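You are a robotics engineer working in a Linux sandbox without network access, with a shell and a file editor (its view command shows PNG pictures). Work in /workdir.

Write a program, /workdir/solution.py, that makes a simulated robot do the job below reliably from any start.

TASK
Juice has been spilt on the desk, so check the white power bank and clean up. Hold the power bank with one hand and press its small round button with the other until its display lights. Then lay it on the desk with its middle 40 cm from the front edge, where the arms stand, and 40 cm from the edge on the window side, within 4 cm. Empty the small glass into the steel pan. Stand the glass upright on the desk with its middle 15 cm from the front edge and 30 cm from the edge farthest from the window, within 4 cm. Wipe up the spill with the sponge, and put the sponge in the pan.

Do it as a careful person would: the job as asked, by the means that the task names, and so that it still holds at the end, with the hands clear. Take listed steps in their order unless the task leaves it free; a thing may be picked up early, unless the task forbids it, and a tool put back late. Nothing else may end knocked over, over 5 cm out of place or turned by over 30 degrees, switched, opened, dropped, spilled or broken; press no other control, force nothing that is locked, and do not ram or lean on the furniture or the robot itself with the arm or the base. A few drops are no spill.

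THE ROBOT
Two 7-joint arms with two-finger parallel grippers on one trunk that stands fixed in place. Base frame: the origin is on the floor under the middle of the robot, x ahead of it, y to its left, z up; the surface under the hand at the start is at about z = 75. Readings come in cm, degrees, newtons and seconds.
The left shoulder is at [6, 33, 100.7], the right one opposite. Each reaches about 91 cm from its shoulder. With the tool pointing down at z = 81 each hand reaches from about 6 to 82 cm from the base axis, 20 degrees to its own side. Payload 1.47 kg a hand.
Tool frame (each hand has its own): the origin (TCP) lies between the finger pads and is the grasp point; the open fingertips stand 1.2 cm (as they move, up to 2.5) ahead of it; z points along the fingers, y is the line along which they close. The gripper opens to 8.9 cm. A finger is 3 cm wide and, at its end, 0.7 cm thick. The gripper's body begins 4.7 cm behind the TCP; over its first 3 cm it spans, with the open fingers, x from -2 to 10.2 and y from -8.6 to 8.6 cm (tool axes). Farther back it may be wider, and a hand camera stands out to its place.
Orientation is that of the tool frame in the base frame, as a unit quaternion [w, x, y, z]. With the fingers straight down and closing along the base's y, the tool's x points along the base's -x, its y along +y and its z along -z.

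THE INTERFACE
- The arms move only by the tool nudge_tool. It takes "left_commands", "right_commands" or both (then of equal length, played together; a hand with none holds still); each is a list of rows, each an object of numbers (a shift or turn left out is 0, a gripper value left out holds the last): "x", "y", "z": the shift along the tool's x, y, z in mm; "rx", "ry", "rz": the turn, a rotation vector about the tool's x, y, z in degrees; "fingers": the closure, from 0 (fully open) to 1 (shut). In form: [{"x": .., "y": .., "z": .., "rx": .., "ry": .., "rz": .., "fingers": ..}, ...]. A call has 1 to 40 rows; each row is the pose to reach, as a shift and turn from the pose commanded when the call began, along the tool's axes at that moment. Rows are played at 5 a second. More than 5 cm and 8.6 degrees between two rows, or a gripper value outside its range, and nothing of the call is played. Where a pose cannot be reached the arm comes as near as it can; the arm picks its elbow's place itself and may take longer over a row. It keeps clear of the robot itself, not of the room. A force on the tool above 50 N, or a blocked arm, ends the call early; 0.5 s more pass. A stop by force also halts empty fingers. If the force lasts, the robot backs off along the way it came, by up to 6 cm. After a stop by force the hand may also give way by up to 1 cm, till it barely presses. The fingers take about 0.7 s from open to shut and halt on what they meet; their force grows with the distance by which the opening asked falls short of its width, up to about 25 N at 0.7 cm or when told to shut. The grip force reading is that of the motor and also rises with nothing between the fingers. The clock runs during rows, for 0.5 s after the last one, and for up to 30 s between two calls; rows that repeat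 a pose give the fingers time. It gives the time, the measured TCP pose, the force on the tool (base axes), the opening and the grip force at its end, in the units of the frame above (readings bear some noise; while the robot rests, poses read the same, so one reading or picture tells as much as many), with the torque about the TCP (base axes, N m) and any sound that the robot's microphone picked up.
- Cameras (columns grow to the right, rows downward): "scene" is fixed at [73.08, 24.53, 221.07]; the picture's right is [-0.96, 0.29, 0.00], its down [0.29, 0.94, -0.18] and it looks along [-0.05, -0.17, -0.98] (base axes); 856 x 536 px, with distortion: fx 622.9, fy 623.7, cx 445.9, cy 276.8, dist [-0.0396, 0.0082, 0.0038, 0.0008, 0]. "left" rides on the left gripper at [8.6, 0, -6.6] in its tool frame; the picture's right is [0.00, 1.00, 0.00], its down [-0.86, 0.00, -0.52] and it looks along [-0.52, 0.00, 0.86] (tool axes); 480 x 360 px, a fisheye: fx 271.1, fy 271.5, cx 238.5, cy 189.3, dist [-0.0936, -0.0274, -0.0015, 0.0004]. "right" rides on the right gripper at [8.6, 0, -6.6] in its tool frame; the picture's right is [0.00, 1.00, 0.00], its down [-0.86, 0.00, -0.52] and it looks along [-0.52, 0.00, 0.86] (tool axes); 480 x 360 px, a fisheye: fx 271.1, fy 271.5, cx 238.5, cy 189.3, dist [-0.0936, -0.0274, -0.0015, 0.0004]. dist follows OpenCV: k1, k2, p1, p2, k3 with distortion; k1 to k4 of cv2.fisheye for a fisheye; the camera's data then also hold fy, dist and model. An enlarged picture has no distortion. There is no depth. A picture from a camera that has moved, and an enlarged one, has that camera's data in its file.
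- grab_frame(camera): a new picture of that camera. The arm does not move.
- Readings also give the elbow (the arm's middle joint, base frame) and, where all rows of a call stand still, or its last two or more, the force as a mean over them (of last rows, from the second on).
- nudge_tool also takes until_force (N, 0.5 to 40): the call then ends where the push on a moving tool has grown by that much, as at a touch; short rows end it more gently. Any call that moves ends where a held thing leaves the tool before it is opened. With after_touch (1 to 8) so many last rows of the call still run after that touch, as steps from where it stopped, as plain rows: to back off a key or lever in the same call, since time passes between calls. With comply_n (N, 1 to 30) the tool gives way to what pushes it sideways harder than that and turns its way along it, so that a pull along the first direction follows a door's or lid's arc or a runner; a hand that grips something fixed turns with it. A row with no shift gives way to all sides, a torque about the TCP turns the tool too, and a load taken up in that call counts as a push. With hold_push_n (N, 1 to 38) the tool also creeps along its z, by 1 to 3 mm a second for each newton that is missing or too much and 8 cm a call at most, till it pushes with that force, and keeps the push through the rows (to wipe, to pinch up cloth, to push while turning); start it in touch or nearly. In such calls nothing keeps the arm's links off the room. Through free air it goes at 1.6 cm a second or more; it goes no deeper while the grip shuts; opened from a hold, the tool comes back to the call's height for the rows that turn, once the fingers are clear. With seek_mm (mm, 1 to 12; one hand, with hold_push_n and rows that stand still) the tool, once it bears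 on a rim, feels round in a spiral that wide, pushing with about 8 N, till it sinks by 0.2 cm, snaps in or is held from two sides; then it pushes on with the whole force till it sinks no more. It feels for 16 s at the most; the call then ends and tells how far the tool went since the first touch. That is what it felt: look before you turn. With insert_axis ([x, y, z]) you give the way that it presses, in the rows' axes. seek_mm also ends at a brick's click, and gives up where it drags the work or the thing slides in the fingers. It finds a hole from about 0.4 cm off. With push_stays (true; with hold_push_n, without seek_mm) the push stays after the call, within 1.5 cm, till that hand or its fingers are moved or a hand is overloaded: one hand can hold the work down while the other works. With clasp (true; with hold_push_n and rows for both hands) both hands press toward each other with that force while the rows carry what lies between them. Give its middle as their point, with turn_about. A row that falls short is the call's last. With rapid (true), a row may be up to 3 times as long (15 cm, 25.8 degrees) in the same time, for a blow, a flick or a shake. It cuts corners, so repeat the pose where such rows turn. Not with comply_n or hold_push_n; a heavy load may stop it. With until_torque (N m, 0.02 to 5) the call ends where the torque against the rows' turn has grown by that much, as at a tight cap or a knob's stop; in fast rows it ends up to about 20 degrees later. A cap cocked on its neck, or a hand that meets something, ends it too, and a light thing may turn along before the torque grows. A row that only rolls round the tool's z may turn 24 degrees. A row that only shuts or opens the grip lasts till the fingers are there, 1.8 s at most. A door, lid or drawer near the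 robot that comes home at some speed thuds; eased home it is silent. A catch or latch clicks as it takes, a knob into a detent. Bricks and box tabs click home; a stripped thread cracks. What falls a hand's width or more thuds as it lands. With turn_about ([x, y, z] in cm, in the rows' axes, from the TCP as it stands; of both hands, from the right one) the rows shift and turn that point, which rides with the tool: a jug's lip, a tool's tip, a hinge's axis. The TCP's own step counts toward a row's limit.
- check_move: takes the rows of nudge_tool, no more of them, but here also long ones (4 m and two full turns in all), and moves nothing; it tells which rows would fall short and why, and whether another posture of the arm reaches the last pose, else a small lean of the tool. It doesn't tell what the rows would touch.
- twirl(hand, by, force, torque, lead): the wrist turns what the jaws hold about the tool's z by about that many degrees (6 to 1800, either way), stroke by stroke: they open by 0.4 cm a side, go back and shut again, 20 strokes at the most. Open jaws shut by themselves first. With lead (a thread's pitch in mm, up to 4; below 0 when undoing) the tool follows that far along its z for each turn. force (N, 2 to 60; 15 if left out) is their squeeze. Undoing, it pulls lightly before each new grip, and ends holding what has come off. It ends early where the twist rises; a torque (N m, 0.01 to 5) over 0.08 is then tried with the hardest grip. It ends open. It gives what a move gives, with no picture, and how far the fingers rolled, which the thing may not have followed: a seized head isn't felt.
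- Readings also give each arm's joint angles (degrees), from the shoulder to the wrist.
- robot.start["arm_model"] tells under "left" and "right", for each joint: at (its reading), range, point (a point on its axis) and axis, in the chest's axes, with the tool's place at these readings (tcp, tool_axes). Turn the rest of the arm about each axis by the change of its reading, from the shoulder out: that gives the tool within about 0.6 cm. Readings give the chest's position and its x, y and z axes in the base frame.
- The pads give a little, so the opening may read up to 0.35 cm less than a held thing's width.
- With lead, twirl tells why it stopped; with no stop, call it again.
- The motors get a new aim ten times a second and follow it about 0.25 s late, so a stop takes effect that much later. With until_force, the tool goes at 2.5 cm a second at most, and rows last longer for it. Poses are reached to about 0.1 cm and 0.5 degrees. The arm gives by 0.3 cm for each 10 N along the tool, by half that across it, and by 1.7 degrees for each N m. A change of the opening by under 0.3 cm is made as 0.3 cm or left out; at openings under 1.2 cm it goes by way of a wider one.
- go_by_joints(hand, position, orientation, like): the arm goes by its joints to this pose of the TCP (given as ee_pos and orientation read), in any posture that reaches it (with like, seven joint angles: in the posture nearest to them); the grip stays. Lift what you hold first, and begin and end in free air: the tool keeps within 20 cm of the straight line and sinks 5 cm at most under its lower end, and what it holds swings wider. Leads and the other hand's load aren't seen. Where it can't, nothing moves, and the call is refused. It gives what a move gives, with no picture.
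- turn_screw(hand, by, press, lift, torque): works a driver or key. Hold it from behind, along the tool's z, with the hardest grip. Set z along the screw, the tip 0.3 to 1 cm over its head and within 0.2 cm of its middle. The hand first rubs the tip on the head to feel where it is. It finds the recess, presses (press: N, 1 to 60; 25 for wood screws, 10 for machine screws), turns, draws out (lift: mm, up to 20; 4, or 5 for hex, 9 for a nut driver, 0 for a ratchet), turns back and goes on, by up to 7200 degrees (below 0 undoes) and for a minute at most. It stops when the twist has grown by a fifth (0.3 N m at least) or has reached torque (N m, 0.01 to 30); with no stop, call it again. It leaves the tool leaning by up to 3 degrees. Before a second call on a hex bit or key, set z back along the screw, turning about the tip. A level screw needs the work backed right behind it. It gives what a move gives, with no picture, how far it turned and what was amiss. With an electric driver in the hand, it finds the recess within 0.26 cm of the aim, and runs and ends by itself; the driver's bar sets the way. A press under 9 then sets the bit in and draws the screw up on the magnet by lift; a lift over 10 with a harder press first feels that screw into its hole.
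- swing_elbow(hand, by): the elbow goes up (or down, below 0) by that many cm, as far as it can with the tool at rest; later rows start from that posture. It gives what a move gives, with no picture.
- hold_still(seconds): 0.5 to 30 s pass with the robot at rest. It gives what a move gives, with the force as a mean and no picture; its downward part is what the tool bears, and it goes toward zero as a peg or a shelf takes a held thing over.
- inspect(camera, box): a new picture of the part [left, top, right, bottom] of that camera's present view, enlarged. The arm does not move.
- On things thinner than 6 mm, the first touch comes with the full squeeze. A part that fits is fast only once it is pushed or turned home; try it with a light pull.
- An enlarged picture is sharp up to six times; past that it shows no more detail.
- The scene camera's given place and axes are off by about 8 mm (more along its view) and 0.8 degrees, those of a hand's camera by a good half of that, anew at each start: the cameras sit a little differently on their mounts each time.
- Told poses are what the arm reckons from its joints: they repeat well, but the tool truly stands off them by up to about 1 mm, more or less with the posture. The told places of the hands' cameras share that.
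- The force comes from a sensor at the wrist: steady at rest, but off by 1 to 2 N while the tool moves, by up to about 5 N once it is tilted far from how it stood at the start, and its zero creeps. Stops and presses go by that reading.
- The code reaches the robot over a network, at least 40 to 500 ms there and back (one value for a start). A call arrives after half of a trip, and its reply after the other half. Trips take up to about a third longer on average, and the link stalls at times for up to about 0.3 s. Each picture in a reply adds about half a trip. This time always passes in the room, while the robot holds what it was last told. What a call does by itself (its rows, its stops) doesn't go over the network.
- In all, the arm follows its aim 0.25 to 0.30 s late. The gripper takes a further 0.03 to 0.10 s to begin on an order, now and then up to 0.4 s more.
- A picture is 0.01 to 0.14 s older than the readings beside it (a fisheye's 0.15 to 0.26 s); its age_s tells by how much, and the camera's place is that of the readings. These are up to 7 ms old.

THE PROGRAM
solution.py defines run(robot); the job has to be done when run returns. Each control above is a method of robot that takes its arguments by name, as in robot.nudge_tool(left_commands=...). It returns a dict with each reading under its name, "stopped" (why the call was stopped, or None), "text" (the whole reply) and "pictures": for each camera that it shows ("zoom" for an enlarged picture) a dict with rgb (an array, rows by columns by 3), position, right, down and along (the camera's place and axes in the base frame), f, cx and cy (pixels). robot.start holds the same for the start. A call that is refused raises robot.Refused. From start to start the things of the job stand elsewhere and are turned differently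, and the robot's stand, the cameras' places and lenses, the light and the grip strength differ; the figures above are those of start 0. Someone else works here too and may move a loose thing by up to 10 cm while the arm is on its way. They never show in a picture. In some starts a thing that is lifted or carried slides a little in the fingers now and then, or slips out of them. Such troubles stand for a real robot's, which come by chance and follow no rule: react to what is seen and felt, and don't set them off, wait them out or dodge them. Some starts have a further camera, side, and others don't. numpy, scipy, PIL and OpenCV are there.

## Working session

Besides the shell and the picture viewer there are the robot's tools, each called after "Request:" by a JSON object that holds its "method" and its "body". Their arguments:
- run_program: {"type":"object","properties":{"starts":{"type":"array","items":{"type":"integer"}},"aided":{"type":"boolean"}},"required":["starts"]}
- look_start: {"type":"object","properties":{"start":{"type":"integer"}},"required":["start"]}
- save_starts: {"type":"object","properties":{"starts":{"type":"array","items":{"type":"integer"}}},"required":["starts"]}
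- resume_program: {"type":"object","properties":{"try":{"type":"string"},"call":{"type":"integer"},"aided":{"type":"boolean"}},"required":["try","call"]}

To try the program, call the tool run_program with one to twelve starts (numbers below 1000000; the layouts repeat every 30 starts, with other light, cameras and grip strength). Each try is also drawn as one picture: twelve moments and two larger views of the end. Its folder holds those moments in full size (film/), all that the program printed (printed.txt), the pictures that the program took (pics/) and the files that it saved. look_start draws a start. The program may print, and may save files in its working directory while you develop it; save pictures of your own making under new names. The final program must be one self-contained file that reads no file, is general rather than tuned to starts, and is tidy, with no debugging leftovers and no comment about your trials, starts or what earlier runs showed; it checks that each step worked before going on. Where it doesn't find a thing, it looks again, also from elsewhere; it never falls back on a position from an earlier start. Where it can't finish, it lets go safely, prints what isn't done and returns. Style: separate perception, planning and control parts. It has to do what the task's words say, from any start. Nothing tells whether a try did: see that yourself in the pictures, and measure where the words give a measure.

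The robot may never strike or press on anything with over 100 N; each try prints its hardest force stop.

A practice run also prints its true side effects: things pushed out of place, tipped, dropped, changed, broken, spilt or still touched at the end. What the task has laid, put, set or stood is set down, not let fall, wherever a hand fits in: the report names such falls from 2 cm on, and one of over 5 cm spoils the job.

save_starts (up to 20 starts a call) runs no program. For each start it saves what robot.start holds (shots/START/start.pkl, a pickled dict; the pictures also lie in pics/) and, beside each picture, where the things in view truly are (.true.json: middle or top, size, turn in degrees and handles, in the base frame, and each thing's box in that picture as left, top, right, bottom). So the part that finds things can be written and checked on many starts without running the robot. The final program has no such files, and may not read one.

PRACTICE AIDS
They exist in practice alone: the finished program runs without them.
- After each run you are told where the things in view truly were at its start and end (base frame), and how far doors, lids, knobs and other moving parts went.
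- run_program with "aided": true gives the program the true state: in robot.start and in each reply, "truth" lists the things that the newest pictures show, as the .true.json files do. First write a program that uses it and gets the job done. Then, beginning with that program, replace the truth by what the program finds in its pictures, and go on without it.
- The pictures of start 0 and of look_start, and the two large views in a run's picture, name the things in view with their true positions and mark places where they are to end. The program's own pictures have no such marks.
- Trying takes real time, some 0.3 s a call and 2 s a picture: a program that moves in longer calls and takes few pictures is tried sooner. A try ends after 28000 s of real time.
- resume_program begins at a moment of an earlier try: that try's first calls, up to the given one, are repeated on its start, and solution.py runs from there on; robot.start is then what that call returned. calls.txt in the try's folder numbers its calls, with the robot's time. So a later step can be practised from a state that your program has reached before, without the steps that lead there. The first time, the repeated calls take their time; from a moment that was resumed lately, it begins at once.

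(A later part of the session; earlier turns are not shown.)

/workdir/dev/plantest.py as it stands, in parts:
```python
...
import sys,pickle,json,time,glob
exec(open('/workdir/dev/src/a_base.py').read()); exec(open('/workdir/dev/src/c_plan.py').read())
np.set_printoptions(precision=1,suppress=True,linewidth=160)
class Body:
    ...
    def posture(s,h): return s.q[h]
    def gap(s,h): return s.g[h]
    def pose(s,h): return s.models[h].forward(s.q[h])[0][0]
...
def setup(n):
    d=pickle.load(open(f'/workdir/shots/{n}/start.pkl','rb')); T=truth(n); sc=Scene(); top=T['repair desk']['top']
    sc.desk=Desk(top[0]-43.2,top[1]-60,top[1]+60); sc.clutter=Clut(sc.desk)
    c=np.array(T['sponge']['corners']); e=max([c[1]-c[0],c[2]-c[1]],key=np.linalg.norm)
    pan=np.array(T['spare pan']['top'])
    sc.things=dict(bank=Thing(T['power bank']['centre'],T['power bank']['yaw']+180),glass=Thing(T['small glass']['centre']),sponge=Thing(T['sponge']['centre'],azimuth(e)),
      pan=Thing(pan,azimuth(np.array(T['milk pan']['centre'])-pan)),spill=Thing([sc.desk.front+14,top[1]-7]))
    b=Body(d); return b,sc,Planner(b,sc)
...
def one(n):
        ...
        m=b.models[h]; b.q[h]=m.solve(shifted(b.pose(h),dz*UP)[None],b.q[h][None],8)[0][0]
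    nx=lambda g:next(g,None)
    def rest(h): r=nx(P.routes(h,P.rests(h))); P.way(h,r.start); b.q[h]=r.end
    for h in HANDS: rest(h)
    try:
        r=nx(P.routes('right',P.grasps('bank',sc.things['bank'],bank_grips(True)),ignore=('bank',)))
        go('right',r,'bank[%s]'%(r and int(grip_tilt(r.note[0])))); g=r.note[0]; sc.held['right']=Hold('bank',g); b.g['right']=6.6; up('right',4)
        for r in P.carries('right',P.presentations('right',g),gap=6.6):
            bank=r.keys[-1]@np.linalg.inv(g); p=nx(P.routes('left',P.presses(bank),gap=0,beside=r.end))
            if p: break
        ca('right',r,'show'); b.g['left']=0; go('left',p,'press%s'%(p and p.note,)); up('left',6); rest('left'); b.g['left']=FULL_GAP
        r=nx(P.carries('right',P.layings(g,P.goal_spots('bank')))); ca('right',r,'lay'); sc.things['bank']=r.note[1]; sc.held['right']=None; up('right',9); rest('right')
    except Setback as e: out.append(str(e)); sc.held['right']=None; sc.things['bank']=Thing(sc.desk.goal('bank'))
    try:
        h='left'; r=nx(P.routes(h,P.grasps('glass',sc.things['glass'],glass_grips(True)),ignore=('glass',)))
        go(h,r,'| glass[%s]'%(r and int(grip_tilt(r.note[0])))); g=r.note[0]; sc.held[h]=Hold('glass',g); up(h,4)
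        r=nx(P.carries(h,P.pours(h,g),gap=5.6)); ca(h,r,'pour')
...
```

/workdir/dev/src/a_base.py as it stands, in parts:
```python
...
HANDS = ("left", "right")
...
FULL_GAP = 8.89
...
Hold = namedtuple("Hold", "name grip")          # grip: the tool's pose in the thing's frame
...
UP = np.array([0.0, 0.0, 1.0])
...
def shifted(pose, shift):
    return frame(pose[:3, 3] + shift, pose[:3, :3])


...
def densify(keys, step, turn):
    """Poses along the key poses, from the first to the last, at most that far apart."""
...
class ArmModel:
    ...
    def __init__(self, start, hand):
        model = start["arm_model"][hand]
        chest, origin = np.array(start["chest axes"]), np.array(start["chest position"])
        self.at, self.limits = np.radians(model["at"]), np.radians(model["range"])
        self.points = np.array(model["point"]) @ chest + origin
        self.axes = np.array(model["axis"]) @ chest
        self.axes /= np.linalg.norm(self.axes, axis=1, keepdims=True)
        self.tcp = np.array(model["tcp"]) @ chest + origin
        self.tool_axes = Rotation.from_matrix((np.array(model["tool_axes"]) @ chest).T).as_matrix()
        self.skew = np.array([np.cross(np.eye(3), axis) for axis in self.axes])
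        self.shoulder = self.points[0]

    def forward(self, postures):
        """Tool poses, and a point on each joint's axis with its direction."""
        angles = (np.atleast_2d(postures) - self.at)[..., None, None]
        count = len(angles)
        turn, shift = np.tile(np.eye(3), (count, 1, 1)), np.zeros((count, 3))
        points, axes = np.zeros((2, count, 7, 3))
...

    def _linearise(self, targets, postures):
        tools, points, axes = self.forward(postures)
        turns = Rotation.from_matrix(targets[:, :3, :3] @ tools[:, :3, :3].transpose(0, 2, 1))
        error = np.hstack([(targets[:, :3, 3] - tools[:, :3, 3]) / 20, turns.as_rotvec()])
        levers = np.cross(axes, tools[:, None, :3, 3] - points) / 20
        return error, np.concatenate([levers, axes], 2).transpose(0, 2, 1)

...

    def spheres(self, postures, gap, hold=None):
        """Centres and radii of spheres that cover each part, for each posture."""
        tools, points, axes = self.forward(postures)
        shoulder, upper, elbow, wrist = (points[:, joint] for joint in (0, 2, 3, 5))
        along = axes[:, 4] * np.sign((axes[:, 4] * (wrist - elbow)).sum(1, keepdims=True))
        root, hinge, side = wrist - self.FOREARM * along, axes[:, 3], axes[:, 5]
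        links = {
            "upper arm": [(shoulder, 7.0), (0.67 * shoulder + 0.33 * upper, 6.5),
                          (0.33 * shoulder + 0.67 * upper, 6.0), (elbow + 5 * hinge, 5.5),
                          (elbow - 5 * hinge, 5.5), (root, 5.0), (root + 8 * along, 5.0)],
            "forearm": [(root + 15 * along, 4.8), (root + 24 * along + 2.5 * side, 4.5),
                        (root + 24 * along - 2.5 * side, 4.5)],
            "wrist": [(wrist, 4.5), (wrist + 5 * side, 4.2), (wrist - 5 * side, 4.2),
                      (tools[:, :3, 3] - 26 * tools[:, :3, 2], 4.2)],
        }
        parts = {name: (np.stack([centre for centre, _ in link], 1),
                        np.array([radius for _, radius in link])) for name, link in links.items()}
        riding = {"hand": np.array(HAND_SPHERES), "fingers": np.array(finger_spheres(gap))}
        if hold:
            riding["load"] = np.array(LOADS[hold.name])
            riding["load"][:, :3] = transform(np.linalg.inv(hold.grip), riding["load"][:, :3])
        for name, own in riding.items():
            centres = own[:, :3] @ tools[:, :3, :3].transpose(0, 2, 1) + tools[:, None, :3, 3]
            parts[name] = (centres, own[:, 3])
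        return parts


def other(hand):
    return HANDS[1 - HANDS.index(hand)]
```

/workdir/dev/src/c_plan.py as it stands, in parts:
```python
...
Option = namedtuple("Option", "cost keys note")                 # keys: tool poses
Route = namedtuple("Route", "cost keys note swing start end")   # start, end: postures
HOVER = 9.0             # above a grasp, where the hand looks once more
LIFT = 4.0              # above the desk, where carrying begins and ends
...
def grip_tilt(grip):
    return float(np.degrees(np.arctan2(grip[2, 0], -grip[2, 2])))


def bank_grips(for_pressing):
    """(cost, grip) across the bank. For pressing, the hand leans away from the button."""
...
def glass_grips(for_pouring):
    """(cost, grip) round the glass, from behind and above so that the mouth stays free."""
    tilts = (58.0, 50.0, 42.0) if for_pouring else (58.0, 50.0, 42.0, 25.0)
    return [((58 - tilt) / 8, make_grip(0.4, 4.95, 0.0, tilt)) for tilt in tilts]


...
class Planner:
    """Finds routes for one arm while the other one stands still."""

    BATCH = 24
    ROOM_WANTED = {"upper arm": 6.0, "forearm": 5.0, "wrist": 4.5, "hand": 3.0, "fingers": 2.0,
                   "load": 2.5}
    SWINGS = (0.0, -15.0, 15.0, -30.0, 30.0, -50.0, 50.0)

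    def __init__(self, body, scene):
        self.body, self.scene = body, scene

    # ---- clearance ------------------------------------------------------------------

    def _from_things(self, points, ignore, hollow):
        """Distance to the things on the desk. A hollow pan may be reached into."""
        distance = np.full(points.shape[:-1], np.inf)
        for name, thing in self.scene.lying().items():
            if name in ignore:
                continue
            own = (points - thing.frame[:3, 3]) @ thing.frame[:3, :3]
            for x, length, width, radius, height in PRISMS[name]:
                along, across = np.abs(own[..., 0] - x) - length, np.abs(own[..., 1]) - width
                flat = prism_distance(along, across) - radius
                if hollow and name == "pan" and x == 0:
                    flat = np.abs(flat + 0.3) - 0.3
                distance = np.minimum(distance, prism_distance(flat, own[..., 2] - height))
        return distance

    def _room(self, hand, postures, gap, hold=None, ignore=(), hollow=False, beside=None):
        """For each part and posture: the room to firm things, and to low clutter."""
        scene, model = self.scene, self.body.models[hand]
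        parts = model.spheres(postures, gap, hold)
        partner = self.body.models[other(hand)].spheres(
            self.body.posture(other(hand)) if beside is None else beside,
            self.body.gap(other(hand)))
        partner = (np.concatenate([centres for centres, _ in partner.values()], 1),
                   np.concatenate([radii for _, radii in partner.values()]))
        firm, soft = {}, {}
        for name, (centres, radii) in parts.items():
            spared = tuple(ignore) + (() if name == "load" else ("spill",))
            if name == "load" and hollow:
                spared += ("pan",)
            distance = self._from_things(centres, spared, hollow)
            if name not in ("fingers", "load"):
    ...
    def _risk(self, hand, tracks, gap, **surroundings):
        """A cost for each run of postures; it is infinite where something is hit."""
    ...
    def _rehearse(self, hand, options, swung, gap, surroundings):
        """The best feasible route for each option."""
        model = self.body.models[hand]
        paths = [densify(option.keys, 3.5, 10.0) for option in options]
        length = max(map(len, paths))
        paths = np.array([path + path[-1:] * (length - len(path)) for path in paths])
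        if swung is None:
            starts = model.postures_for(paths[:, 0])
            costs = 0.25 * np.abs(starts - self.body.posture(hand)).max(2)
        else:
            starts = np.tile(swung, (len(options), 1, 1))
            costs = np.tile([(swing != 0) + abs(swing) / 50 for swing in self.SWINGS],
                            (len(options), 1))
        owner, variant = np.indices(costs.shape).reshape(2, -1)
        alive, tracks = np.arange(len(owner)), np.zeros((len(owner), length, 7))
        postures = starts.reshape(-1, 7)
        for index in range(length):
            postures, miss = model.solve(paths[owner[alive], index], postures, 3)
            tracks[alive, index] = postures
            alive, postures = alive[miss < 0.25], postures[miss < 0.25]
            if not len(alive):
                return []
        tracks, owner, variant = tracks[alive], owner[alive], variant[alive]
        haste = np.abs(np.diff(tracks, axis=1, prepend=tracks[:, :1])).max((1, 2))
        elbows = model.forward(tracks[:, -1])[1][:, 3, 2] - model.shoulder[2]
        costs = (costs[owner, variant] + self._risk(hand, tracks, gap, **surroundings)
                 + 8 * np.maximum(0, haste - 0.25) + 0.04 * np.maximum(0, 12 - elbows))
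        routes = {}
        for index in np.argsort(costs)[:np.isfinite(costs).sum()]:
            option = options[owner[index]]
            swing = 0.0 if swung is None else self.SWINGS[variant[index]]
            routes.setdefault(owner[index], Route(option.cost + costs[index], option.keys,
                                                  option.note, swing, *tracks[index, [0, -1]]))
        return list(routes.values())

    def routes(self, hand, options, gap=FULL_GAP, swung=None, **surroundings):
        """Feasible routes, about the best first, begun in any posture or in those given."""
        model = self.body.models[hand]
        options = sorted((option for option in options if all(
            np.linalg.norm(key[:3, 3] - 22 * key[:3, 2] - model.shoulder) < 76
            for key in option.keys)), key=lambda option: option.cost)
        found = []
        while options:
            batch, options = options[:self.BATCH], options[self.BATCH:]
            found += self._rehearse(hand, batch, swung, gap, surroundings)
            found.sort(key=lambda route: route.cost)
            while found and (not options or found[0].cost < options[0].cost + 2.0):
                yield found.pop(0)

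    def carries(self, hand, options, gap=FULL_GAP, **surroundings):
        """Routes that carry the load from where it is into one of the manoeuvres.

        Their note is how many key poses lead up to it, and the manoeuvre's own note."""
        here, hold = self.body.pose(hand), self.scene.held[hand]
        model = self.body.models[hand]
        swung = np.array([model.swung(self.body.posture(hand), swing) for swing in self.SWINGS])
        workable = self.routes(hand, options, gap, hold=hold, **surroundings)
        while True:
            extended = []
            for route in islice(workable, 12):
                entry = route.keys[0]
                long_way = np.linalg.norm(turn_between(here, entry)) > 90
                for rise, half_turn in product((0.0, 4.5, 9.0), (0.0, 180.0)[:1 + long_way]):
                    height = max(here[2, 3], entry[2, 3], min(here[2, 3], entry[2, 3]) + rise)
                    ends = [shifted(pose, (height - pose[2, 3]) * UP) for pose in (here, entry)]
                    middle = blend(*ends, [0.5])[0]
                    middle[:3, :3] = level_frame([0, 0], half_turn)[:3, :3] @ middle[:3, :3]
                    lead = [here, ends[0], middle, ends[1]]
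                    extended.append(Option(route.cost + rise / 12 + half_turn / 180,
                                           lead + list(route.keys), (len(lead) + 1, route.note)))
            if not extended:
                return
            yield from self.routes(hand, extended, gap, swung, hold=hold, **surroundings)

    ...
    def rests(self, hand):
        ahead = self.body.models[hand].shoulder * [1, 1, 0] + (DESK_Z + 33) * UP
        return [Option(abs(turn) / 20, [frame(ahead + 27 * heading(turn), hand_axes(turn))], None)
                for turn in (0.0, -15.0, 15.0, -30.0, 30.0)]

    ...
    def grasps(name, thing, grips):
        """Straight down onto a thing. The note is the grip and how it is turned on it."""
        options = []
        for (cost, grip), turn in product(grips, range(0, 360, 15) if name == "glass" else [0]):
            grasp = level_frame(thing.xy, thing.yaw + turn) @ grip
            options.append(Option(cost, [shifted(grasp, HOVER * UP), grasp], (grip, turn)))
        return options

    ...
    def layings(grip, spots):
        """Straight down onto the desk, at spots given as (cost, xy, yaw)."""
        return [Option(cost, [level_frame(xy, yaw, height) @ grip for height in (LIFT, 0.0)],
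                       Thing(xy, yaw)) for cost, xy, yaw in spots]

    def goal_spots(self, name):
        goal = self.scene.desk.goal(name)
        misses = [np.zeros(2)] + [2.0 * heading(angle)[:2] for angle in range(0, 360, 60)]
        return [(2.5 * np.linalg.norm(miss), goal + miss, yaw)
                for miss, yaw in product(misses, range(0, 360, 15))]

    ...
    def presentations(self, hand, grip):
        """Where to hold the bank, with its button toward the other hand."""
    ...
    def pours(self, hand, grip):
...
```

```bash
cd /workdir/dev && python3 - <<'EOF'
s=open('src/a_base.py').read()
a=s.index("    def _linearise"); b=s.index("    def spheres")
s=s[:a]+'''    def elbow_out(self, points):
        """How far the elbow stands aside of the upright plane through shoulder and wrist."""
        aside = np.cross(UP, points[:, 5] - self.shoulder)
        aside /= np.linalg.norm(aside, axis=1, keepdims=True) + 1e-9
        return ((points[:, 3] - self.shoulder) * aside).sum(1), aside

    def solve(self, targets, postures, steps, elbow=None):
        """Moves toward the targets by least joint motion, as the robot does, or else with
        the elbow that far out. Gives the postures and their miss before the last step."""
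        for _ in range(steps):
            tools, points, axes = self.forward(postures)
            turns = Rotation.from_matrix(targets[:, :3, :3] @ tools[:, :3, :3].transpose(0, 2, 1))
            error = np.hstack([(targets[:, :3, 3] - tools[:, :3, 3]) / 20, turns.as_rotvec()])
            miss = 20 * np.linalg.norm(error, axis=1)
            effects = np.concatenate([np.cross(axes, tools[:, None, :3, 3] - points) / 20, axes], 2)
            if elbow is not None:
                out, aside = self.elbow_out(points)
                swing = np.cross(axes, points[:, 3:4] - points) @ aside[..., None]
                swing[:, 3:] = 0
                effects = np.concatenate([effects, swing / 60], 2)
                error = np.column_stack([error, np.clip(elbow - out, -5, 5) / 60])
            square = effects.transpose(0, 2, 1) @ effects + 2e-3 * np.eye(error.shape[1])
            step = (effects @ np.linalg.solve(square, error[..., None]))[..., 0]
            step /= np.maximum(1.0, np.abs(step).max(1, keepdims=True) / 0.35)
            postures = np.clip(postures + step, self.limits[:, 0], self.limits[:, 1])
        return postures, miss

    def postures_for(self, targets):
        """For each target some postures, with the elbow on top or out to either side."""
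        elbows = np.array([0.0, -8.0, 8.0, -17.0, 17.0])
        wrists = targets[:, :3, 3] - 25 * targets[:, :3, 2] - self.shoulder
        seeds = np.tile(np.radians([0.0, 0.0, 0.0, 100.0, 0.0, 70.0, 0.0]), (len(targets), 1))
        seeds[:, 0] = np.arctan2(wrists[:, 1], wrists[:, 0]) * self.axes[0, 2]
        tools, _, axes = self.forward(seeds)
        have, want = tools[:, :3, 1], targets[:, :3, 1]
        seeds[:, 6] = np.arctan2((np.cross(have, want) * axes[:, 6]).sum(1), (have * want).sum(1))
        seeds = self.solve(targets, seeds, 14, elbow=0.0)[0].repeat(len(elbows), axis=0)
        targets = targets.repeat(len(elbows), axis=0)
        seeds = self.solve(targets, seeds, 9, elbow=np.resize(elbows, len(seeds)))[0]
        return self.solve(targets, seeds, 4)[0].reshape(-1, len(elbows), 7)

    def elbow_raised(self, posture):
        target = self.forward(posture)[0]
        return self.solve(target, self.solve(target, posture[None], 16, elbow=0.0)[0], 3)[0][0]

'''+s[b:]
open('src/a_base.py','w').write(s)
s=open('src/c_plan.py').read()
s=s.replace("    SWINGS = (0.0, -15.0, 15.0, -30.0, 30.0, -50.0, 50.0)\n","")
s=s.replace('''            costs = np.tile([(swing != 0) + abs(swing) / 50 for swing in self.SWINGS],
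                            (len(options), 1))''','''            costs = np.tile([0.0, 0.7], (len(options), 1))''')
s=s.replace('''        elbows = model.forward(tracks[:, -1])[1][:, 3, 2] - model.shoulder[2]
''','''        elbows = sum(model.elbow_out(model.forward(tracks[:, end])[1])[0] ** 2 for end in (0, -1))
''').replace("0.04 * np.maximum(0, 12 - elbows))","elbows / 500)")
s=s.replace("swing = 0.0 if swung is None else self.SWINGS[variant[index]]","swing = swung is not None and variant[index] > 0")
s=s.replace('''        model = self.body.models[hand]
        swung = np.array([model.swung(self.body.posture(hand), swing) for swing in self.SWINGS])
''','''        posture = self.body.posture(hand)
        swung = np.array([posture, self.body.models[hand].elbow_raised(posture)])
''')
open('src/c_plan.py','w').write(s)
EOF
export OMP_NUM_THREADS=1 OPENBLAS_NUM_THREADS=1; (timeout 550 python3 plantest.py $(seq 0 14) > /tmp/p1.txt 2>&1 &  timeout 550 python3 plantest.py $(seq 15 29) > /tmp/p2.txt 2>&1; wait); cat /tmp/p1.txt /tmp/p2.txt
```

```text
0 4s bank[-28] 0.5, show 0.8, press(0.0, 12.0) 0.5, lay 0.5, | glass[58] 0.5, pour 0.9, stand 1.0, | sponge[left 0] 0.3, wipe 0.7, stow[1.6] 4.7
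1 4s bank[-28] 1.3, show 1.1, press(0.0, 12.0) 0.5, lay 0.3, | glass[58] 1.0, pour 1.8, stand 1.2, | sponge[left 0] 0.3, wipe 0.2, stow[1.6] 6.2
2 4s bank[-28] 0.5, show 0.8, press(0.0, 12.0) 0.5, lay 0.6, | glass[58] 0.9, pour 3.2, stand 0.9, | sponge[left 0] 0.2, wipe 0.7, stow[1.6] 4.8
3 2s bank[-28] 2.0, show 1.2, press(0.0, 12.0) 0.4, lay 2.7, | glass[58] 0.9, pour 1.2, stand 0.4, | sponge[left 50] 2.1, wipe 0.1, stow[4.0] 12.7
4 2s bank[-28] 0.7, show 0.8, press(0.0, 12.0) 0.5, lay 0.2, | glass[58] 0.6, pour 1.0, stand 1.2, | sponge[left 35] 1.8, wipe 0.2, stow[2.8] 9.9
5 3s bank[-28] 0.7, show 0.8, press(0.0, 12.0) 0.4, lay 0.2, | glass[58] 0.6, pour 0.8, stand 0.7, | sponge[left 18] 0.9, wipe 0.1, stow[2.8] 8.1
6 3s bank[-28] 0.7, show 0.8, press(0.0, 12.0) 0.5, lay 0.3, | glass[58] 0.5, pour 1.0, stand 1.5, | sponge[left 0] 0.3, wipe 0.2, stow[2.8] 9.2
7 3s bank[-28] 2.6, show 1.2, press(0.0, 12.0) 0.5, lay 0.2, | glass[58] 1.0, pour 1.5, stand 0.8, | sponge[left 18] 1.0, wipe 0.1, stow[2.8] 5.9
8 4s bank[-28] 0.6, show 0.8, press(0.0, 12.0) 0.5, lay 0.2, | glass[58] 0.6, pour 1.0, stand 1.4, | sponge[left 0] 0.2, wipe 0.2, stow[1.6] 4.6
9 3s bank[-28] 0.6, show 0.9, press(0.0, 12.0) 0.5, lay 0.6, | glass[58] 0.6, pour 1.7, stand 1.3, | sponge[left 0] 0.4, wipe 0.2, stow[1.6] 7.0
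10 4s bank[-28] 0.6, show 0.6, press(0.0, 12.0) 0.5, lay 0.2, | glass[58] 0.6, pour 1.1, stand 0.5, | sponge[left 0] 0.2, wipe 0.1, stow[1.6] 6.1
11 4s bank[-28] 0.5, show 0.9, press(0.0, 12.0) 0.5, lay 0.9, | glass[58] 0.8, pour 1.4, stand 0.4, | sponge[left 0] 0.2, wipe 0.2, stow[1.6] 4.8
12 2s bank[53] 0.6, show 0.5, press(0.0, 12.0) 0.7, lay 0.1, | glass[58] 1.1 via1, pour 1.2, stand 1.3, | sponge[right 18] 0.9, wipe 0.4, stow[2.8] 6.6
13 4s bank[-28] 1.0, show 3.1, press(0.0, 12.0) 0.9, lay 0.4, | glass[58] 0.6, pour 1.0, stand 1.1, | sponge[left 0] 0.5, wipe 0.3, stow[1.6] 4.6
14 4s bank[-28] 1.1, show 1.2, press(0.0, 12.0) 0.5, lay 0.3, | glass[58] 0.5, pour 1.0, stand 2.5, | sponge[right 18] 1.0, wipe 0.1, stow[2.8] 7.9
15 3s bank[-28] 0.5, show 0.9, press(0.0, 12.0) 0.5, lay 0.2, | glass[58] 0.6, pour 1.7, stand 1.8, | sponge[left 18] 2.2, wipe 1.0, stow[2.8] 8.9
16 3s bank[None] NONE, bank[None], | glass[58] 0.6, pour 0.9, stand 0.6, | sponge[left 18] 1.0, wipe 0.1, stow[1.6] 6.2
17 3s bank[-28] 0.5, show 0.6, press(0.0, 12.0) 0.5, lay 0.5, | glass[58] 1.0, pour 2.0, stand 0.8, | sponge[left 35] 1.5, wipe 0.1, stow[2.8] 11.1
18 4s bank[-28] 0.5, show 0.7, press(0.0, 12.0) 0.5, lay 0.5, | glass[58] 0.7, pour 1.0, stand 1.2, | sponge[left 18] 1.0, wipe 0.1, stow[2.8] 7.0
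19 3s bank[-28] 0.7, show 0.6, press(0.0, 12.0) 0.5, lay 0.2, | glass[58] 0.8, pour 1.1, stand 1.0, | sponge[left 0] 0.3, wipe 0.1, stow[1.6] 5.0
20 4s bank[-28] 0.8, show 1.4, press(0.0, 12.0) 0.4, lay 0.2, | glass[58] 1.0, pour 1.7, stand 0.5, | sponge[right 0] 0.2, wipe 0.1, stow[1.6] 4.7
21 2s bank[-28] 0.6, show 0.6, press(0.0, 12.0) 0.5, lay 0.2, | glass[58] 0.6, pour 1.7, stand NONE, stand, the left arm has no free way
22 4s bank[-28] 0.5, show 1.1, press(0.0, 12.0) 0.5, lay 0.9, | glass[58] 0.7, pour 1.0, stand 0.5, | sponge[left 0] 0.2, wipe 0.1, stow[1.6] 4.8
Traceback (most recent call last):
  File "/workdir/dev/plantest.py", line 76, in <module>
    for n in map(int,sys.argv[1:]): one(n)
                                    ~~~^^^
  File "/workdir/dev/plantest.py", line 53, in one
    ca('right',r,'show'); b.g['left']=0; go('left',p,'press%s'%(p and p.note,)); up('left',6); rest('left'); b.g['left']=FULL_GAP
                                                   ^
UnboundLocalError: cannot access local variable 'p' where it is not associated with a value
```

```bash
cd /workdir/dev && cat > /tmp/d.py <<'EOF'
exec(open('/workdir/dev/plantest.py').read().split("if __name__")[0])
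nx=lambda g:next(g,None)
def dbg(P,h,keys,hold,gap=8.9):
    b=P.body; q=b.q[h][None]
    for k in densify(keys,3.5,10):
        q,m=b.models[h].solve(k[None],q,3); print(np.degrees(q[0]),m,k[:3,3],b.models[h].forward(q)[1][0,3],np.array([v[0] for k,v in P._room(h,q,gap,hold)[0].items()]))
b,sc,P=setup(21); h='left'
for hh in HANDS: r=nx(P.routes(hh,P.rests(hh))); b.q[hh]=r.end
print(np.degrees(r.end))
r=nx(P.routes(h,P.grasps('glass',sc.things['glass'],glass_grips(True)),ignore=('glass',))); g=r.note[0]; sc.held[h]=Hold('glass',g); b.q[h]=r.end
b.q[h]=b.models[h].solve(shifted(b.pose(h),4*UP)[None],b.q[h][None],8)[0][0]
r=nx(P.carries(h,P.pours(h,g),gap=5.6)); print(r.note,np.degrees(r.end)); b.q[h]=r.end
for k in densify(r.keys[::-1][:9],3,10):
    q,m=b.models[h].solve(k[None],b.q[h][None],3); b.q[h]=q[0]
ws=list(islice(P.routes(h,P.layings(g,P.goal_spots('glass')),hold=sc.held[h]),5)); print([(w.cost,w.note.yaw) for w in ws])
dbg(P,h,[b.pose(h),shifted(ws[0].keys[0],[0,0,6])],sc.held[h])
b,sc,P=setup(23); h='right'
for hh in HANDS: r=nx(P.routes(hh,P.rests(hh))); b.q[hh]=r.end
r=nx(P.routes('right',P.grasps('bank',sc.things['bank'],bank_grips(True)),ignore=('bank',)));g=r.note[0]; sc.held[h]=Hold('bank',g); b.q[h]=r.end
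print(vars(sc.things['bank']),grip_tilt(g),np.degrees(r.end))
b.q[h]=b.models[h].solve(shifted(b.pose(h),4*UP)[None],b.q[h][None],8)[0][0]
ws=list(islice(P.routes(h,P.presentations(h,g),hold=sc.held[h]),5)); print([(w.cost) for w in ws])
dbg(P,h,[b.pose(h),ws[0].keys[0]],sc.held[h])
EOF
export OMP_NUM_THREADS=1 OPENBLAS_NUM_THREADS=1; python3 /tmp/d.py | sed 's/np.float64//g'
```

```text
[  0.  -40.7   0.  133.1  -0.   87.7   0. ]
(5, (12.747627433648827, 128.0, 0.0, 5.0)) [ 18.3  84.2   9.2  20.  -92.1  33.  -36.3]
[((0.5793695582230564), 90.0), ((0.6080613702197187), 75.0), ((0.6220345506180025), 105.0), ((0.6869289289442932), 60.0), ((0.7166926852546127), 150.0)]
[ 20.1  92.6  27.9   1.4 -72.1  42.1  55.1] [0.] [90.2 10.9 89.9] [32.5 20.7 94.7] [12.4 15.5  7.8  5.3  6.   2.2]
[ 33.7 110.8  32.5  -3.  -67.2  53.3  44.1] [24.6] [87.  11.9 89.9] [25.9 16.3 86.1] [ 3.6  4.5  0.2 -8.6 -2.3  0.3]
[ 49.4 118.   38.6  -3.  -60.7  62.7  32.4] [51.4] [83.9 13.  89.9] [19.1 12.7 83.3] [  0.6  -1.4  -6.4 -20.2   3.7   1.2]
[ 68.6 118.   43.9  -3.  -55.   74.2  21.9] [70.5] [80.7 14.1 89.9] [11.4  9.2 83.6] [  0.5  -1.2  -5.8 -22.1   8.4   8.1]
[ 90.7 118.   48.1  -3.  -50.5  88.1  12.3] [91.1] [77.5 15.1 89.9] [ 1.8  8.8 83.8] [  0.6  -1.1  -8.2 -24.6   0.2   2.3]
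[115.2 118.   50.9  -3.  -47.3 104.4   3.6] [108.9] [74.4 16.2 89.9] [-8.  12.7 84. ] [  0.6  -1.1  -9.2 -26.5  12.6  19.1]
[140.7 118.   52.   -3.  -46.1 123.6 -16.2] [118.8] [71.2 17.2 89.9] [-15.4  20.8  84.1] [  0.6  -1.3 -11.2 -25.4  14.5  18.9]
[168.6 118.   49.9  -3.  -48.4 141.2 -54.6] [109.2] [68.  18.3 89.9] [-18.6  32.1  84. ] [  0.6  -1.  -12.3 -19.3   8.3  14.9]
[175.  118.   43.4  -3.  -55.2 155.  -93.8] [101.4] [64.8 19.3 89.9] [-18.3  34.5  83.6] [  0.5  -1.2 -12.3 -13.7   3.4  10. ]
[ 175.   118.    29.2   -3.   -70.5  164.3 -144.4] [95.5] [61.7 20.4 89.9] [-17.8  33.5  82.9] [  0.7  -1.7 -10.4  -9.5   5.1   7.1]
[ 175.   118.     7.2   -3.   -93.8  167.6 -175. ] [94.8] [58.5 21.4 89.9] [-17.4  31.6  82.3] [ 1.8 -2.1 -8.4 -3.3  7.8  5.7]
[ 170.3  118.   -15.5   -3.  -116.8  165.2 -175. ] [101.] [55.3 22.5 89.9] [-16.9  27.7  82.5] [ 1.3 -1.6 -7.4 -1.8  8.5  6.7]
[ 155.1  118.   -29.9   -3.  -130.9  160.2 -175. ] [104.8] [52.2 23.5 89.9] [-14.4  20.6  82.9] [ 0.7 -1.  -5.9 -0.7  9.3  8.4]
[ 131.8  118.   -44.1   -3.  -144.9  150.4 -175. ] [103.4] [49.  24.6 90. ] [-7.3 12.6 83.6] [ 0.5 -1.1 -5.5  2.  10.9 11.7]
{'xy': array([ 65.3, -24.4]), 'yaw': 324.0} 53.99999999999999 [ 21.6  32.7  -1.1 116.6 -96.7  42.4 141.3]
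[(1.6401717324446459), (1.6997496333722317), (1.7868987909335978), (1.802622857488669), (2.2005155867649044)]
[ 21.2  26.9  -0.7 118.5 -92.8  42.2 135.6] [0.] [ 63.7 -23.2  81.7] [ 22.8 -26.6 124.5] [19.2 25.2 18.3  8.  11.2 13.4]
[  20.6   23.5   -1.7  123.6 -105.2   36.1  139.9] [0.] [ 62.3 -22.4  81.7] [ 21.5 -27.3 125.5] [19.2 23.5 18.3  8.  10.8 11.7]
[  19.5   20.7   -2.1  127.3 -119.5   30.9  145.8] [0.] [ 61.  -21.5  81.7] [ 20.5 -28.1 126.3] [19.2 22.5 18.3  8.  11.1 10.3]
[  17.5   18.6   -1.3  129.7 -135.7   26.8  153.4] [0.] [ 59.6 -20.6  81.7] [ 19.7 -28.8 126.8] [19.2 22.1 18.3  8.  11.7  9.2]
[  14.5   16.9    1.1  131.5 -153.4   24.1  162.7] [0.] [ 58.2 -19.8  81.7] [ 19.1 -29.5 127.2] [19.2 22.1 18.3  8.  11.6  8.3]
[  10.5   15.4    5.   133.3 -171.9   22.9  173.1] [0.] [ 56.9 -18.9  81.7] [ 18.5 -30.2 127.6] [19.2 22.2 18.3  8.  11.6  7.7]
[   0.4   14.4   15.1  135.3 -175.    22.8  175. ] [3.] [ 55.5 -18.   81.7] [ 18.2 -31.5 127.8] [19.2 21.7 18.5  8.  12.1  7.2]
[ -12.3   14.2   27.6  136.9 -175.    22.2  175. ] [6.7] [ 54.2 -17.2  81.7] [ 18.  -33.1 128. ] [19.2 21.1 18.7  8.1 12.7  6.8]
[ -26.7   15.5   41.6  138.  -175.    21.2  175. ] [10.5] [ 52.8 -16.3  81.7] [ 18.  -35.1 127.9] [19.1 20.6 18.1  8.3 13.1  6.3]
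[ -45.4   21.1   59.   138.6 -175.    19.3  175. ] [14.6] [ 51.4 -15.5  81.7] [ 18.4 -39.1 127.1] [15.2 20.4 17.7  8.6 13.6  5.9]
[ -61.8   39.1   71.5  136.8 -175.    12.8  163.9] [19.6] [ 50.1 -14.6  81.7] [ 19.7 -48.1 122.4] [ 7.  18.5 18.   8.7 14.4  5.8]
[ -61.8   61.3   71.3  123.5 -175.   -11.3  127.8] [17.5] [ 48.7 -13.7  81.7] [ 22.9 -54.  113.3] [ 1.8 12.3 15.2  7.5 14.2  5.8]
[ -53.7   63.5   66.2  113.  -175.   -27.4   92.5] [6.1] [ 47.4 -12.9  81.7] [ 26.  -52.  111.9] [ 3.5 13.4 13.7  5.8 13.3  5.4]
[ -47.7   63.3   62.   108.2 -175.   -34.9   82.9] [1.8] [ 46.  -12.   81.8] [ 27.8 -50.  111.7] [ 5.6 15.2 12.7  5.  13.3  4.1]
```

```bash
cd /workdir/dev && python3 - <<'EOF'
s=open('src/a_base.py').read()
s=s.replace('''        self.shoulder = self.points[0]

''','''        self.shoulder = self.points[0]
        bent = np.zeros((60, 7))
        bent[:, 3] = np.linspace(*self.limits[3], len(bent))
        spans = np.linalg.norm(self.forward(bent)[1][:, 5] - self.shoulder, axis=1)
        self.limits[3, 0] = bent[spans.argmax(), 3]     # the elbow is not to be overstretched

''')
a=s.index("    def postures_for"); b=s.index("    def elbow_raised")
s=s[:a]+'''    def postures_for(self, targets):
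        """Postures by target, bend of the wrist (either way) and side of the elbow."""
        bends, elbows = np.radians([70.0, -45.0]), np.array([0.0, -9.0, 9.0, -17.0, 17.0])
        targets = targets.repeat(len(bends), axis=0)
        wrists = targets[:, :3, 3] - 25 * targets[:, :3, 2] - self.shoulder
        seeds = np.zeros((len(targets), 7))
        seeds[:, 0] = np.arctan2(wrists[:, 1], wrists[:, 0]) * self.axes[0, 2]
        seeds[:, 3], seeds[:, 5] = np.radians(110.0), np.resize(bends, len(seeds))
        tools, _, axes = self.forward(seeds)
        have, want = tools[:, :3, 1], targets[:, :3, 1]
        seeds[:, 6] = np.arctan2((np.cross(have, want) * axes[:, 6]).sum(1), (have * want).sum(1))
        seeds = self.solve(targets, seeds, 14, elbow=0.0)[0].repeat(len(elbows), axis=0)
        targets = targets.repeat(len(elbows), axis=0)
        seeds = self.solve(targets, seeds, 9, elbow=np.resize(elbows, len(seeds)))[0]
        return self.solve(targets, seeds, 4)[0].reshape(-1, len(bends), len(elbows), 7)

'''+s[b:]
open('src/a_base.py','w').write(s)

s=open('src/c_plan.py').read()
s=s.replace('''                    flat = np.abs(flat + 0.3) - 0.3
                distance''','''                    flat, height = np.abs(flat + 0.3), height - 0.6
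                distance''')
s=s.replace('''        partner = self.body.models[other(hand)].spheres(
            self.body.posture(other(hand)) if beside is None else beside,
            self.body.gap(other(hand)))
''','''        its_hold = scene.held[other(hand)]
        partner = self.body.models[other(hand)].spheres(
            self.body.posture(other(hand)) if beside is None else beside,
            self.body.gap(other(hand)), its_hold if its_hold and its_hold.name not in ignore else None)
''')
a=s.index("        if swung is None:\n"); b=s.index("        alive, tracks")
s=s[:a]+'''        if swung is None:
            starts = model.postures_for(paths[:, 0])
            costs = 0.25 * np.abs(starts - self.body.posture(hand)).max(-1)
        else:
            starts = np.tile(swung, (len(options), 1, 1, 1))
            costs = np.tile([0.0, 0.7], (len(options), 1, 1))
        owner, bend, variant = np.indices(costs.shape).reshape(3, -1)
'''+s[b:]
a=s.index("        tracks, owner, variant = tracks"); b=s.index("    def routes(")
s=s[:a]+'''        tracks = tracks[alive]
        haste = np.abs(np.diff(tracks, axis=1, prepend=tracks[:, :1])).max((1, 2))
        elbows = sum(model.elbow_out(model.forward(tracks[:, end])[1])[0] ** 2 for end in (0, -1))
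        costs = (costs.ravel()[alive] + self._risk(hand, tracks, gap, **surroundings)
                 + 8 * np.maximum(0, haste - 0.25) + elbows / 500)
        routes = {}
        for rank in np.argsort(costs)[:np.isfinite(costs).sum()]:
            index = alive[rank]
            option, swing = options[owner[index]], swung is not None and variant[index] > 0
            routes.setdefault((owner[index], bend[index]), Route(
                option.cost + costs[rank], option.keys, option.note, swing, *tracks[rank, [0, -1]]))
        return list(routes.values())

'''+s[b:]
a=s.index("    def carries("); b=s.index("        while True:\n            extended")
s=s[:a]+'''    def carries(self, hand, options, gap=FULL_GAP, after=None, **surroundings):
        """Routes that carry the load into one of the manoeuvres, from where it is or from
        where a grasp will lift it. Their note is how many key poses lead up to the
        manoeuvre, and its own note."""
        model = self.body.models[hand]
        here, posture, hold = self.body.pose(hand), self.body.posture(hand), self.scene.held[hand]
        if after:
            here, hold = shifted(after.keys[-1], LIFT * UP), after.note[0]
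            posture = model.solve(here[None], after.end[None], 4)[0][0]
            surroundings["ignore"] = surroundings.get("ignore", ()) + (hold.name,)
        swung = np.array([posture, model.elbow_raised(posture)])
        workable = self.routes(hand, options, gap, hold=hold, **surroundings)
'''+s[b:]
s=s.replace('''The note is the grip and how it is turned on it."""''','''The note is the hold and how it is turned on it."""''')
s=s.replace('''            options.append(Option(cost, [shifted(grasp, HOVER * UP), grasp], (grip, turn)))''','''            options.append(Option(cost, [shifted(grasp, HOVER * UP), grasp],
                                  (Hold(name, grip), turn)))''')
open('src/c_plan.py','w').write(s)

s=open('plantest.py').read()
s=s.replace("r.note[0]","r.note[0].grip")
s=s.replace("r=nx(P.routes('right',P.grasps('bank',sc.things['bank'],bank_grips(True)),ignore=('bank',)))","r=nx(r for r in P.routes('right',P.grasps('bank',sc.things['bank'],bank_grips(True)),ignore=('bank',)) if any(P.carries('right',P.presentations('right',r.note[0].grip),after=r)))")
s=s.replace("r=nx(P.routes(h,P.grasps('glass',sc.things['glass'],glass_grips(True)),ignore=('glass',)))","r=nx(r for r in P.routes(h,P.grasps('glass',sc.things['glass'],glass_grips(True)),ignore=('glass',)) if any(P.carries(h,P.pours(h,r.note[0].grip),gap=5.6,after=r)))")
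s=s.replace("gap=0,beside=r.end","gap=0,beside=r.end,ignore=('bank',)")
open('plantest.py','w').write(s)
EOF
export OMP_NUM_THREADS=1 OPENBLAS_NUM_THREADS=1; (timeout 550 python3 plantest.py $(seq 0 14) > /tmp/p1.txt 2>&1 &  timeout 550 python3 plantest.py $(seq 15 29) > /tmp/p2.txt 2>&1; wait); cat /tmp/p1.txt /tmp/p2.txt | sed 's/press(0.0, 12.0)/press/'
```

```text
0 6s bank[-28] 0.5, show 0.8, press 0.5, lay 0.6, | glass[58] 0.5, pour 0.9, stand 1.0, | sponge[left 0] 0.3, wipe 0.7, stow[1.6] 2.3
1 5s bank[-28] 1.3, show 1.2, press 0.5, lay 0.3, | glass[58] 1.1, pour 1.8, stand 1.2, | sponge[left 0] 0.3, wipe 0.2, stow[0.8] 3.9
2 6s bank[-28] 0.5, show 0.8, press 0.5, lay 0.6, | glass[58] 1.0, pour 4.3 sw1, stand 1.9, | sponge[left 0] 0.2, wipe 0.7, stow[1.6] 2.5
3 3s bank[-28] 2.0, show 1.2, press 0.4, lay 3.7, | glass[58] 0.9, pour 2.2, stand 0.4, | sponge[left 35] 1.5, wipe 0.1, stow[2.8] 10.5
4 3s bank[-28] 1.1, show 0.8, press 0.5, lay 0.2, | glass[58] 0.6, pour 1.0, stand 1.2, | sponge[left 35] 1.8, wipe 0.2, stow[2.8] 9.2
5 4s bank[-28] 0.7, show 0.8, press 0.4, lay 0.2, | glass[58] 0.6, pour 0.8, stand 0.7, | sponge[left 18] 0.9, wipe 0.1, stow[1.6] 7.5
6 4s bank[-28] 0.7, show 0.8, press 0.5, lay 0.3, | glass[58] 0.5, pour 0.8, stand 0.8, | sponge[right 18] 0.9, wipe 0.1, stow[1.6] 5.9
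7 6s bank[-28] 2.6, show 1.2, press 0.5, lay 0.2, | glass[58] 1.0, pour 1.6, stand 0.9, | sponge[left 18] 1.0, wipe 0.1, stow[1.6] 3.4
8 5s bank[-28] 0.6, show 0.8, press 0.5, lay 0.2, | glass[58] 0.6, pour 1.0, stand 1.4, | sponge[left 0] 0.2, wipe 0.2, stow[1.6] 2.2
9 4s bank[-28] 0.6, show 0.9, press 0.5, lay 0.6, | glass[58] 0.6, pour 1.7, stand 1.3, | sponge[left 18] 1.0, wipe 0.1, stow[1.6] 3.3
10 5s bank[-28] 0.6, show 0.6, press 0.5, lay 0.2, | glass[58] 0.6, pour 1.1, stand 0.5, | sponge[left 18] 0.9, wipe 0.1, stow[1.6] 3.1
11 6s bank[-28] 0.5, show 0.9, press 0.5, lay 0.9, | glass[58] 0.8, pour 1.4, stand 0.4, | sponge[left 0] 0.2, wipe 0.2, stow[1.6] 2.4
12 3s bank[53] 0.6, show 0.5, press 0.7, lay 0.1, | glass[58] 0.9, pour 0.6, stand 1.9, | sponge[right 18] 0.9, wipe 0.4, stow[1.6] 4.2
13 5s bank[53] 1.0, show 1.1, press 0.6, lay 0.2, | glass[58] 0.6, pour 1.0, stand 1.1, | sponge[left 0] 0.5, wipe 0.3, stow[1.6] 2.2
14 5s bank[-28] 1.1, show 1.2, press 0.5, lay 0.4, | glass[58] 0.5, pour 1.1, stand 2.5, | sponge[left 18] 1.8, wipe 1.1, stow[1.6] 3.1
15 5s bank[-28] 0.5, show 0.9, press 0.4, lay 0.2, | glass[58] 0.6, pour 1.7, stand 1.8, | sponge[left 35] 2.3, wipe 0.7, stow[2.8] 9.3
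16 4s bank[None] NONE, bank[None], | glass[58] 0.6, pour 0.9, stand 0.6, | sponge[left 18] 1.0, wipe 0.1, stow[1.6] 3.2
17 4s bank[-28] 0.5, show 0.6, press 0.5, lay 0.5, | glass[58] 1.1, pour 2.6, stand 2.4, | sponge[right 35] 1.7, wipe 0.2, stow[2.8] 10.5
18 4s bank[-28] 0.5, show 0.7, press 0.5, lay 0.5, | glass[58] 0.7, pour 1.0, stand 1.2, | sponge[left 0] 0.4, wipe 0.1, stow[1.6] 5.8
19 5s bank[-28] 0.7, show 0.6, press 0.5, lay 0.2, | glass[58] 0.8, pour 1.1, stand 1.0, | sponge[left 0] 0.3, wipe 0.1, stow[1.6] 3.3
20 6s bank[-19] 1.4, show 0.8, press 1.1, lay 0.2, | glass[58] 1.0, pour 1.7, stand 0.6, | sponge[right 0] 0.2, wipe 0.1, stow[1.6] 2.3
21 3s bank[-28] 0.6, show 0.6, press 0.5, lay 0.2, | glass[58] 0.6, pour 4.1, stand 0.7, | sponge[left 50] 2.9, wipe 0.1, stow[4.0] 14.1
22 5s bank[-28] 0.5, show 1.1, press 0.5, lay 0.9, | glass[58] 0.7, pour 1.0, stand 0.5, | sponge[left 0] 0.2, wipe 0.1, stow[1.6] 2.4
23 5s bank[53] 0.6, show 1.6, press 0.6, lay 0.2, | glass[58] 0.6, pour 1.2, stand 0.5, | sponge[left 18] 1.0, wipe 0.1, stow[1.6] 5.9
24 3s bank[-28] 0.6, show 0.7, press 0.5, lay 0.2, | glass[58] 1.0, pour 1.3, stand 0.6, | sponge[left 0] 0.3, wipe 0.1, stow[1.6] 6.1
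25 3s bank[-28] 0.5, show 0.6, press 0.5, lay 0.2, | glass[58] 0.6, pour 1.0, stand 0.5, | sponge[left 18] 0.9, wipe 0.1, stow[1.6] 3.0
26 5s bank[53] 0.5, show 0.7, press 0.7, lay 0.2, | glass[58] 0.6, pour 0.8, stand 0.4, | sponge[left 18] 0.9, wipe 0.2, stow[1.6] 5.9
27 3s bank[None] NONE, bank[None], | glass[58] 0.6, pour 0.9, stand 0.5, | sponge[left 35] 2.0, wipe 0.3, stow[2.8] 8.7
28 4s bank[-28] 0.7, show 1.9, press 0.4, lay 0.2, | glass[58] 0.6, pour 1.0, stand 1.0, | sponge[left 18] 3.3, wipe 0.4, stow[1.6] 3.0
29 5s bank[-28] 0.5, show 0.6, press 0.5, lay 0.2, | glass[58] 0.6, pour 1.7, stand 1.7, | sponge[left 35] 1.8, wipe 0.1, stow[1.6] 5.4
```

```bash
cd /workdir/dev; ls src; wc -l src/*; sed -n 150,250p src/c_plan.py
```

```text
a_base.py
c_plan.py
  314 src/a_base.py
  380 src/c_plan.py
  694 total
    def _rehearse(self, hand, options, swung, gap, surroundings):
        """The best feasible route for each option."""
        model = self.body.models[hand]
        paths = [densify(option.keys, 3.5, 10.0) for option in options]
        length = max(map(len, paths))
        paths = np.array([path + path[-1:] * (length - len(path)) for path in paths])
        if swung is None:
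            starts = model.postures_for(paths[:, 0])
            costs = 0.25 * np.abs(starts - self.body.posture(hand)).max(-1)
        else:
            starts = np.tile(swung, (len(options), 1, 1, 1))
            costs = np.tile([0.0, 0.7], (len(options), 1, 1))
        owner, bend, variant = np.indices(costs.shape).reshape(3, -1)
        alive, tracks = np.arange(len(owner)), np.zeros((len(owner), length, 7))
        postures = starts.reshape(-1, 7)
        for index in range(length):
            postures, miss = model.solve(paths[owner[alive], index], postures, 3)
            tracks[alive, index] = postures
            alive, postures = alive[miss < 0.25], postures[miss < 0.25]
            if not len(alive):
                return []
        tracks = tracks[alive]
        haste = np.abs(np.diff(tracks, axis=1, prepend=tracks[:, :1])).max((1, 2))
        elbows = sum(model.elbow_out(model.forward(tracks[:, end])[1])[0] ** 2 for end in (0, -1))
        costs = (costs.ravel()[alive] + self._risk(hand, tracks, gap, **surroundings)
                 + 8 * np.maximum(0, haste - 0.25) + elbows / 500)
        routes = {}
        for rank in np.argsort(costs)[:np.isfinite(costs).sum()]:
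            index = alive[rank]
            option, swing = options[owner[index]], swung is not None and variant[index] > 0
            routes.setdefault((owner[index], bend[index]), Route(
                option.cost + costs[rank], option.keys, option.note, swing, *tracks[rank, [0, -1]]))
        return list(routes.values())

    def routes(self, hand, options, gap=FULL_GAP, swung=None, **surroundings):
        """Feasible routes, about the best first, begun in any posture or in those given."""
        model = self.body.models[hand]
        options = sorted((option for option in options if all(
            np.linalg.norm(key[:3, 3] - 22 * key[:3, 2] - model.shoulder) < 76
            for key in option.keys)), key=lambda option: option.cost)
        found = []
        while options:
            batch, options = options[:self.BATCH], options[self.BATCH:]
            found += self._rehearse(hand, batch, swung, gap, surroundings)
            found.sort(key=lambda route: route.cost)
            while found and (not options or found[0].cost < options[0].cost + 2.0):
                yield found.pop(0)

    def carries(self, hand, options, gap=FULL_GAP, after=None, **surroundings):
        """Routes that carry the load into one of the manoeuvres, from where it is or from
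        where a grasp will lift it. Their note is how many key poses lead up to the
        manoeuvre, and its own note."""
        model = self.body.models[hand]
        here, posture, hold = self.body.pose(hand), self.body.posture(hand), self.scene.held[hand]
        if after:
            here, hold = shifted(after.keys[-1], LIFT * UP), after.note[0]
            posture = model.solve(here[None], after.end[None], 4)[0][0]
            surroundings["ignore"] = surroundings.get("ignore", ()) + (hold.name,)
        swung = np.array([posture, model.elbow_raised(posture)])
        workable = self.routes(hand, options, gap, hold=hold, **surroundings)
        while True:
            extended = []
            for route in islice(workable, 12):
                entry = route.keys[0]
                long_way = np.linalg.norm(turn_between(here, entry)) > 90
                for rise, half_turn in product((0.0, 4.5, 9.0), (0.0, 180.0)[:1 + long_way]):
                    height = max(here[2, 3], entry[2, 3], min(here[2, 3], entry[2, 3]) + rise)
                    ends = [shifted(pose, (height - pose[2, 3]) * UP) for pose in (here, entry)]
                    middle = blend(*ends, [0.5])[0]
                    middle[:3, :3] = level_frame([0, 0], half_turn)[:3, :3] @ middle[:3, :3]
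                    lead = [here, ends[0], middle, ends[1]]
                    extended.append(Option(route.cost + rise / 12 + half_turn / 180,
                                           lead + list(route.keys), (len(lead) + 1, route.note)))
            if not extended:
                return
            yield from self.routes(hand, extended, gap, swung, hold=hold, **surroundings)

    def way(self, hand, goal):
        """Postures by which the empty hand gets to the goal posture, joint by joint."""
        model, start = self.body.models[hand], self.body.posture(hand)
        tools = model.forward(np.array([start, goal]))[0]
        tools[:, 2, 3] = np.maximum(tools[:, 2, 3], DESK_Z + 27)
        above = model.solve(tools, np.array([start, goal]), 12)[0]
        rest = np.radians([0.0, -25.0, 0.0, 70.0, 0.0, 90.0, 0.0])
        ways = [[], [above[1]], [above[0]], list(above), [rest], [above[0], rest, above[1]]]
        costs = []
        for vias in ways:
            stops = [start] + vias + [goal]
            track = np.concatenate([np.linspace(a, b, 16) for a, b in zip(stops, stops[1:])])
            lowest = model.forward(track)[0][:, 2, 3]
            sag = max(0.0, min(lowest[0], lowest[-1], DESK_Z + 16) - lowest.min())
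            costs.append(self._risk(hand, track[None], self.body.gap(hand))[0]
                         + 0.4 * len(vias) + 0.5 * sag)
        if not np.isfinite(min(costs)):
            raise Setback(f"the {hand} arm has no free way")
        return ways[int(np.argmin(costs))] + [goal]

    # ---- manoeuvres -----------------------------------------------------------------

    def _bearing(self, hand, xy):
        return azimuth(xy[:2] - self.body.models[hand].shoulder[:2])
```

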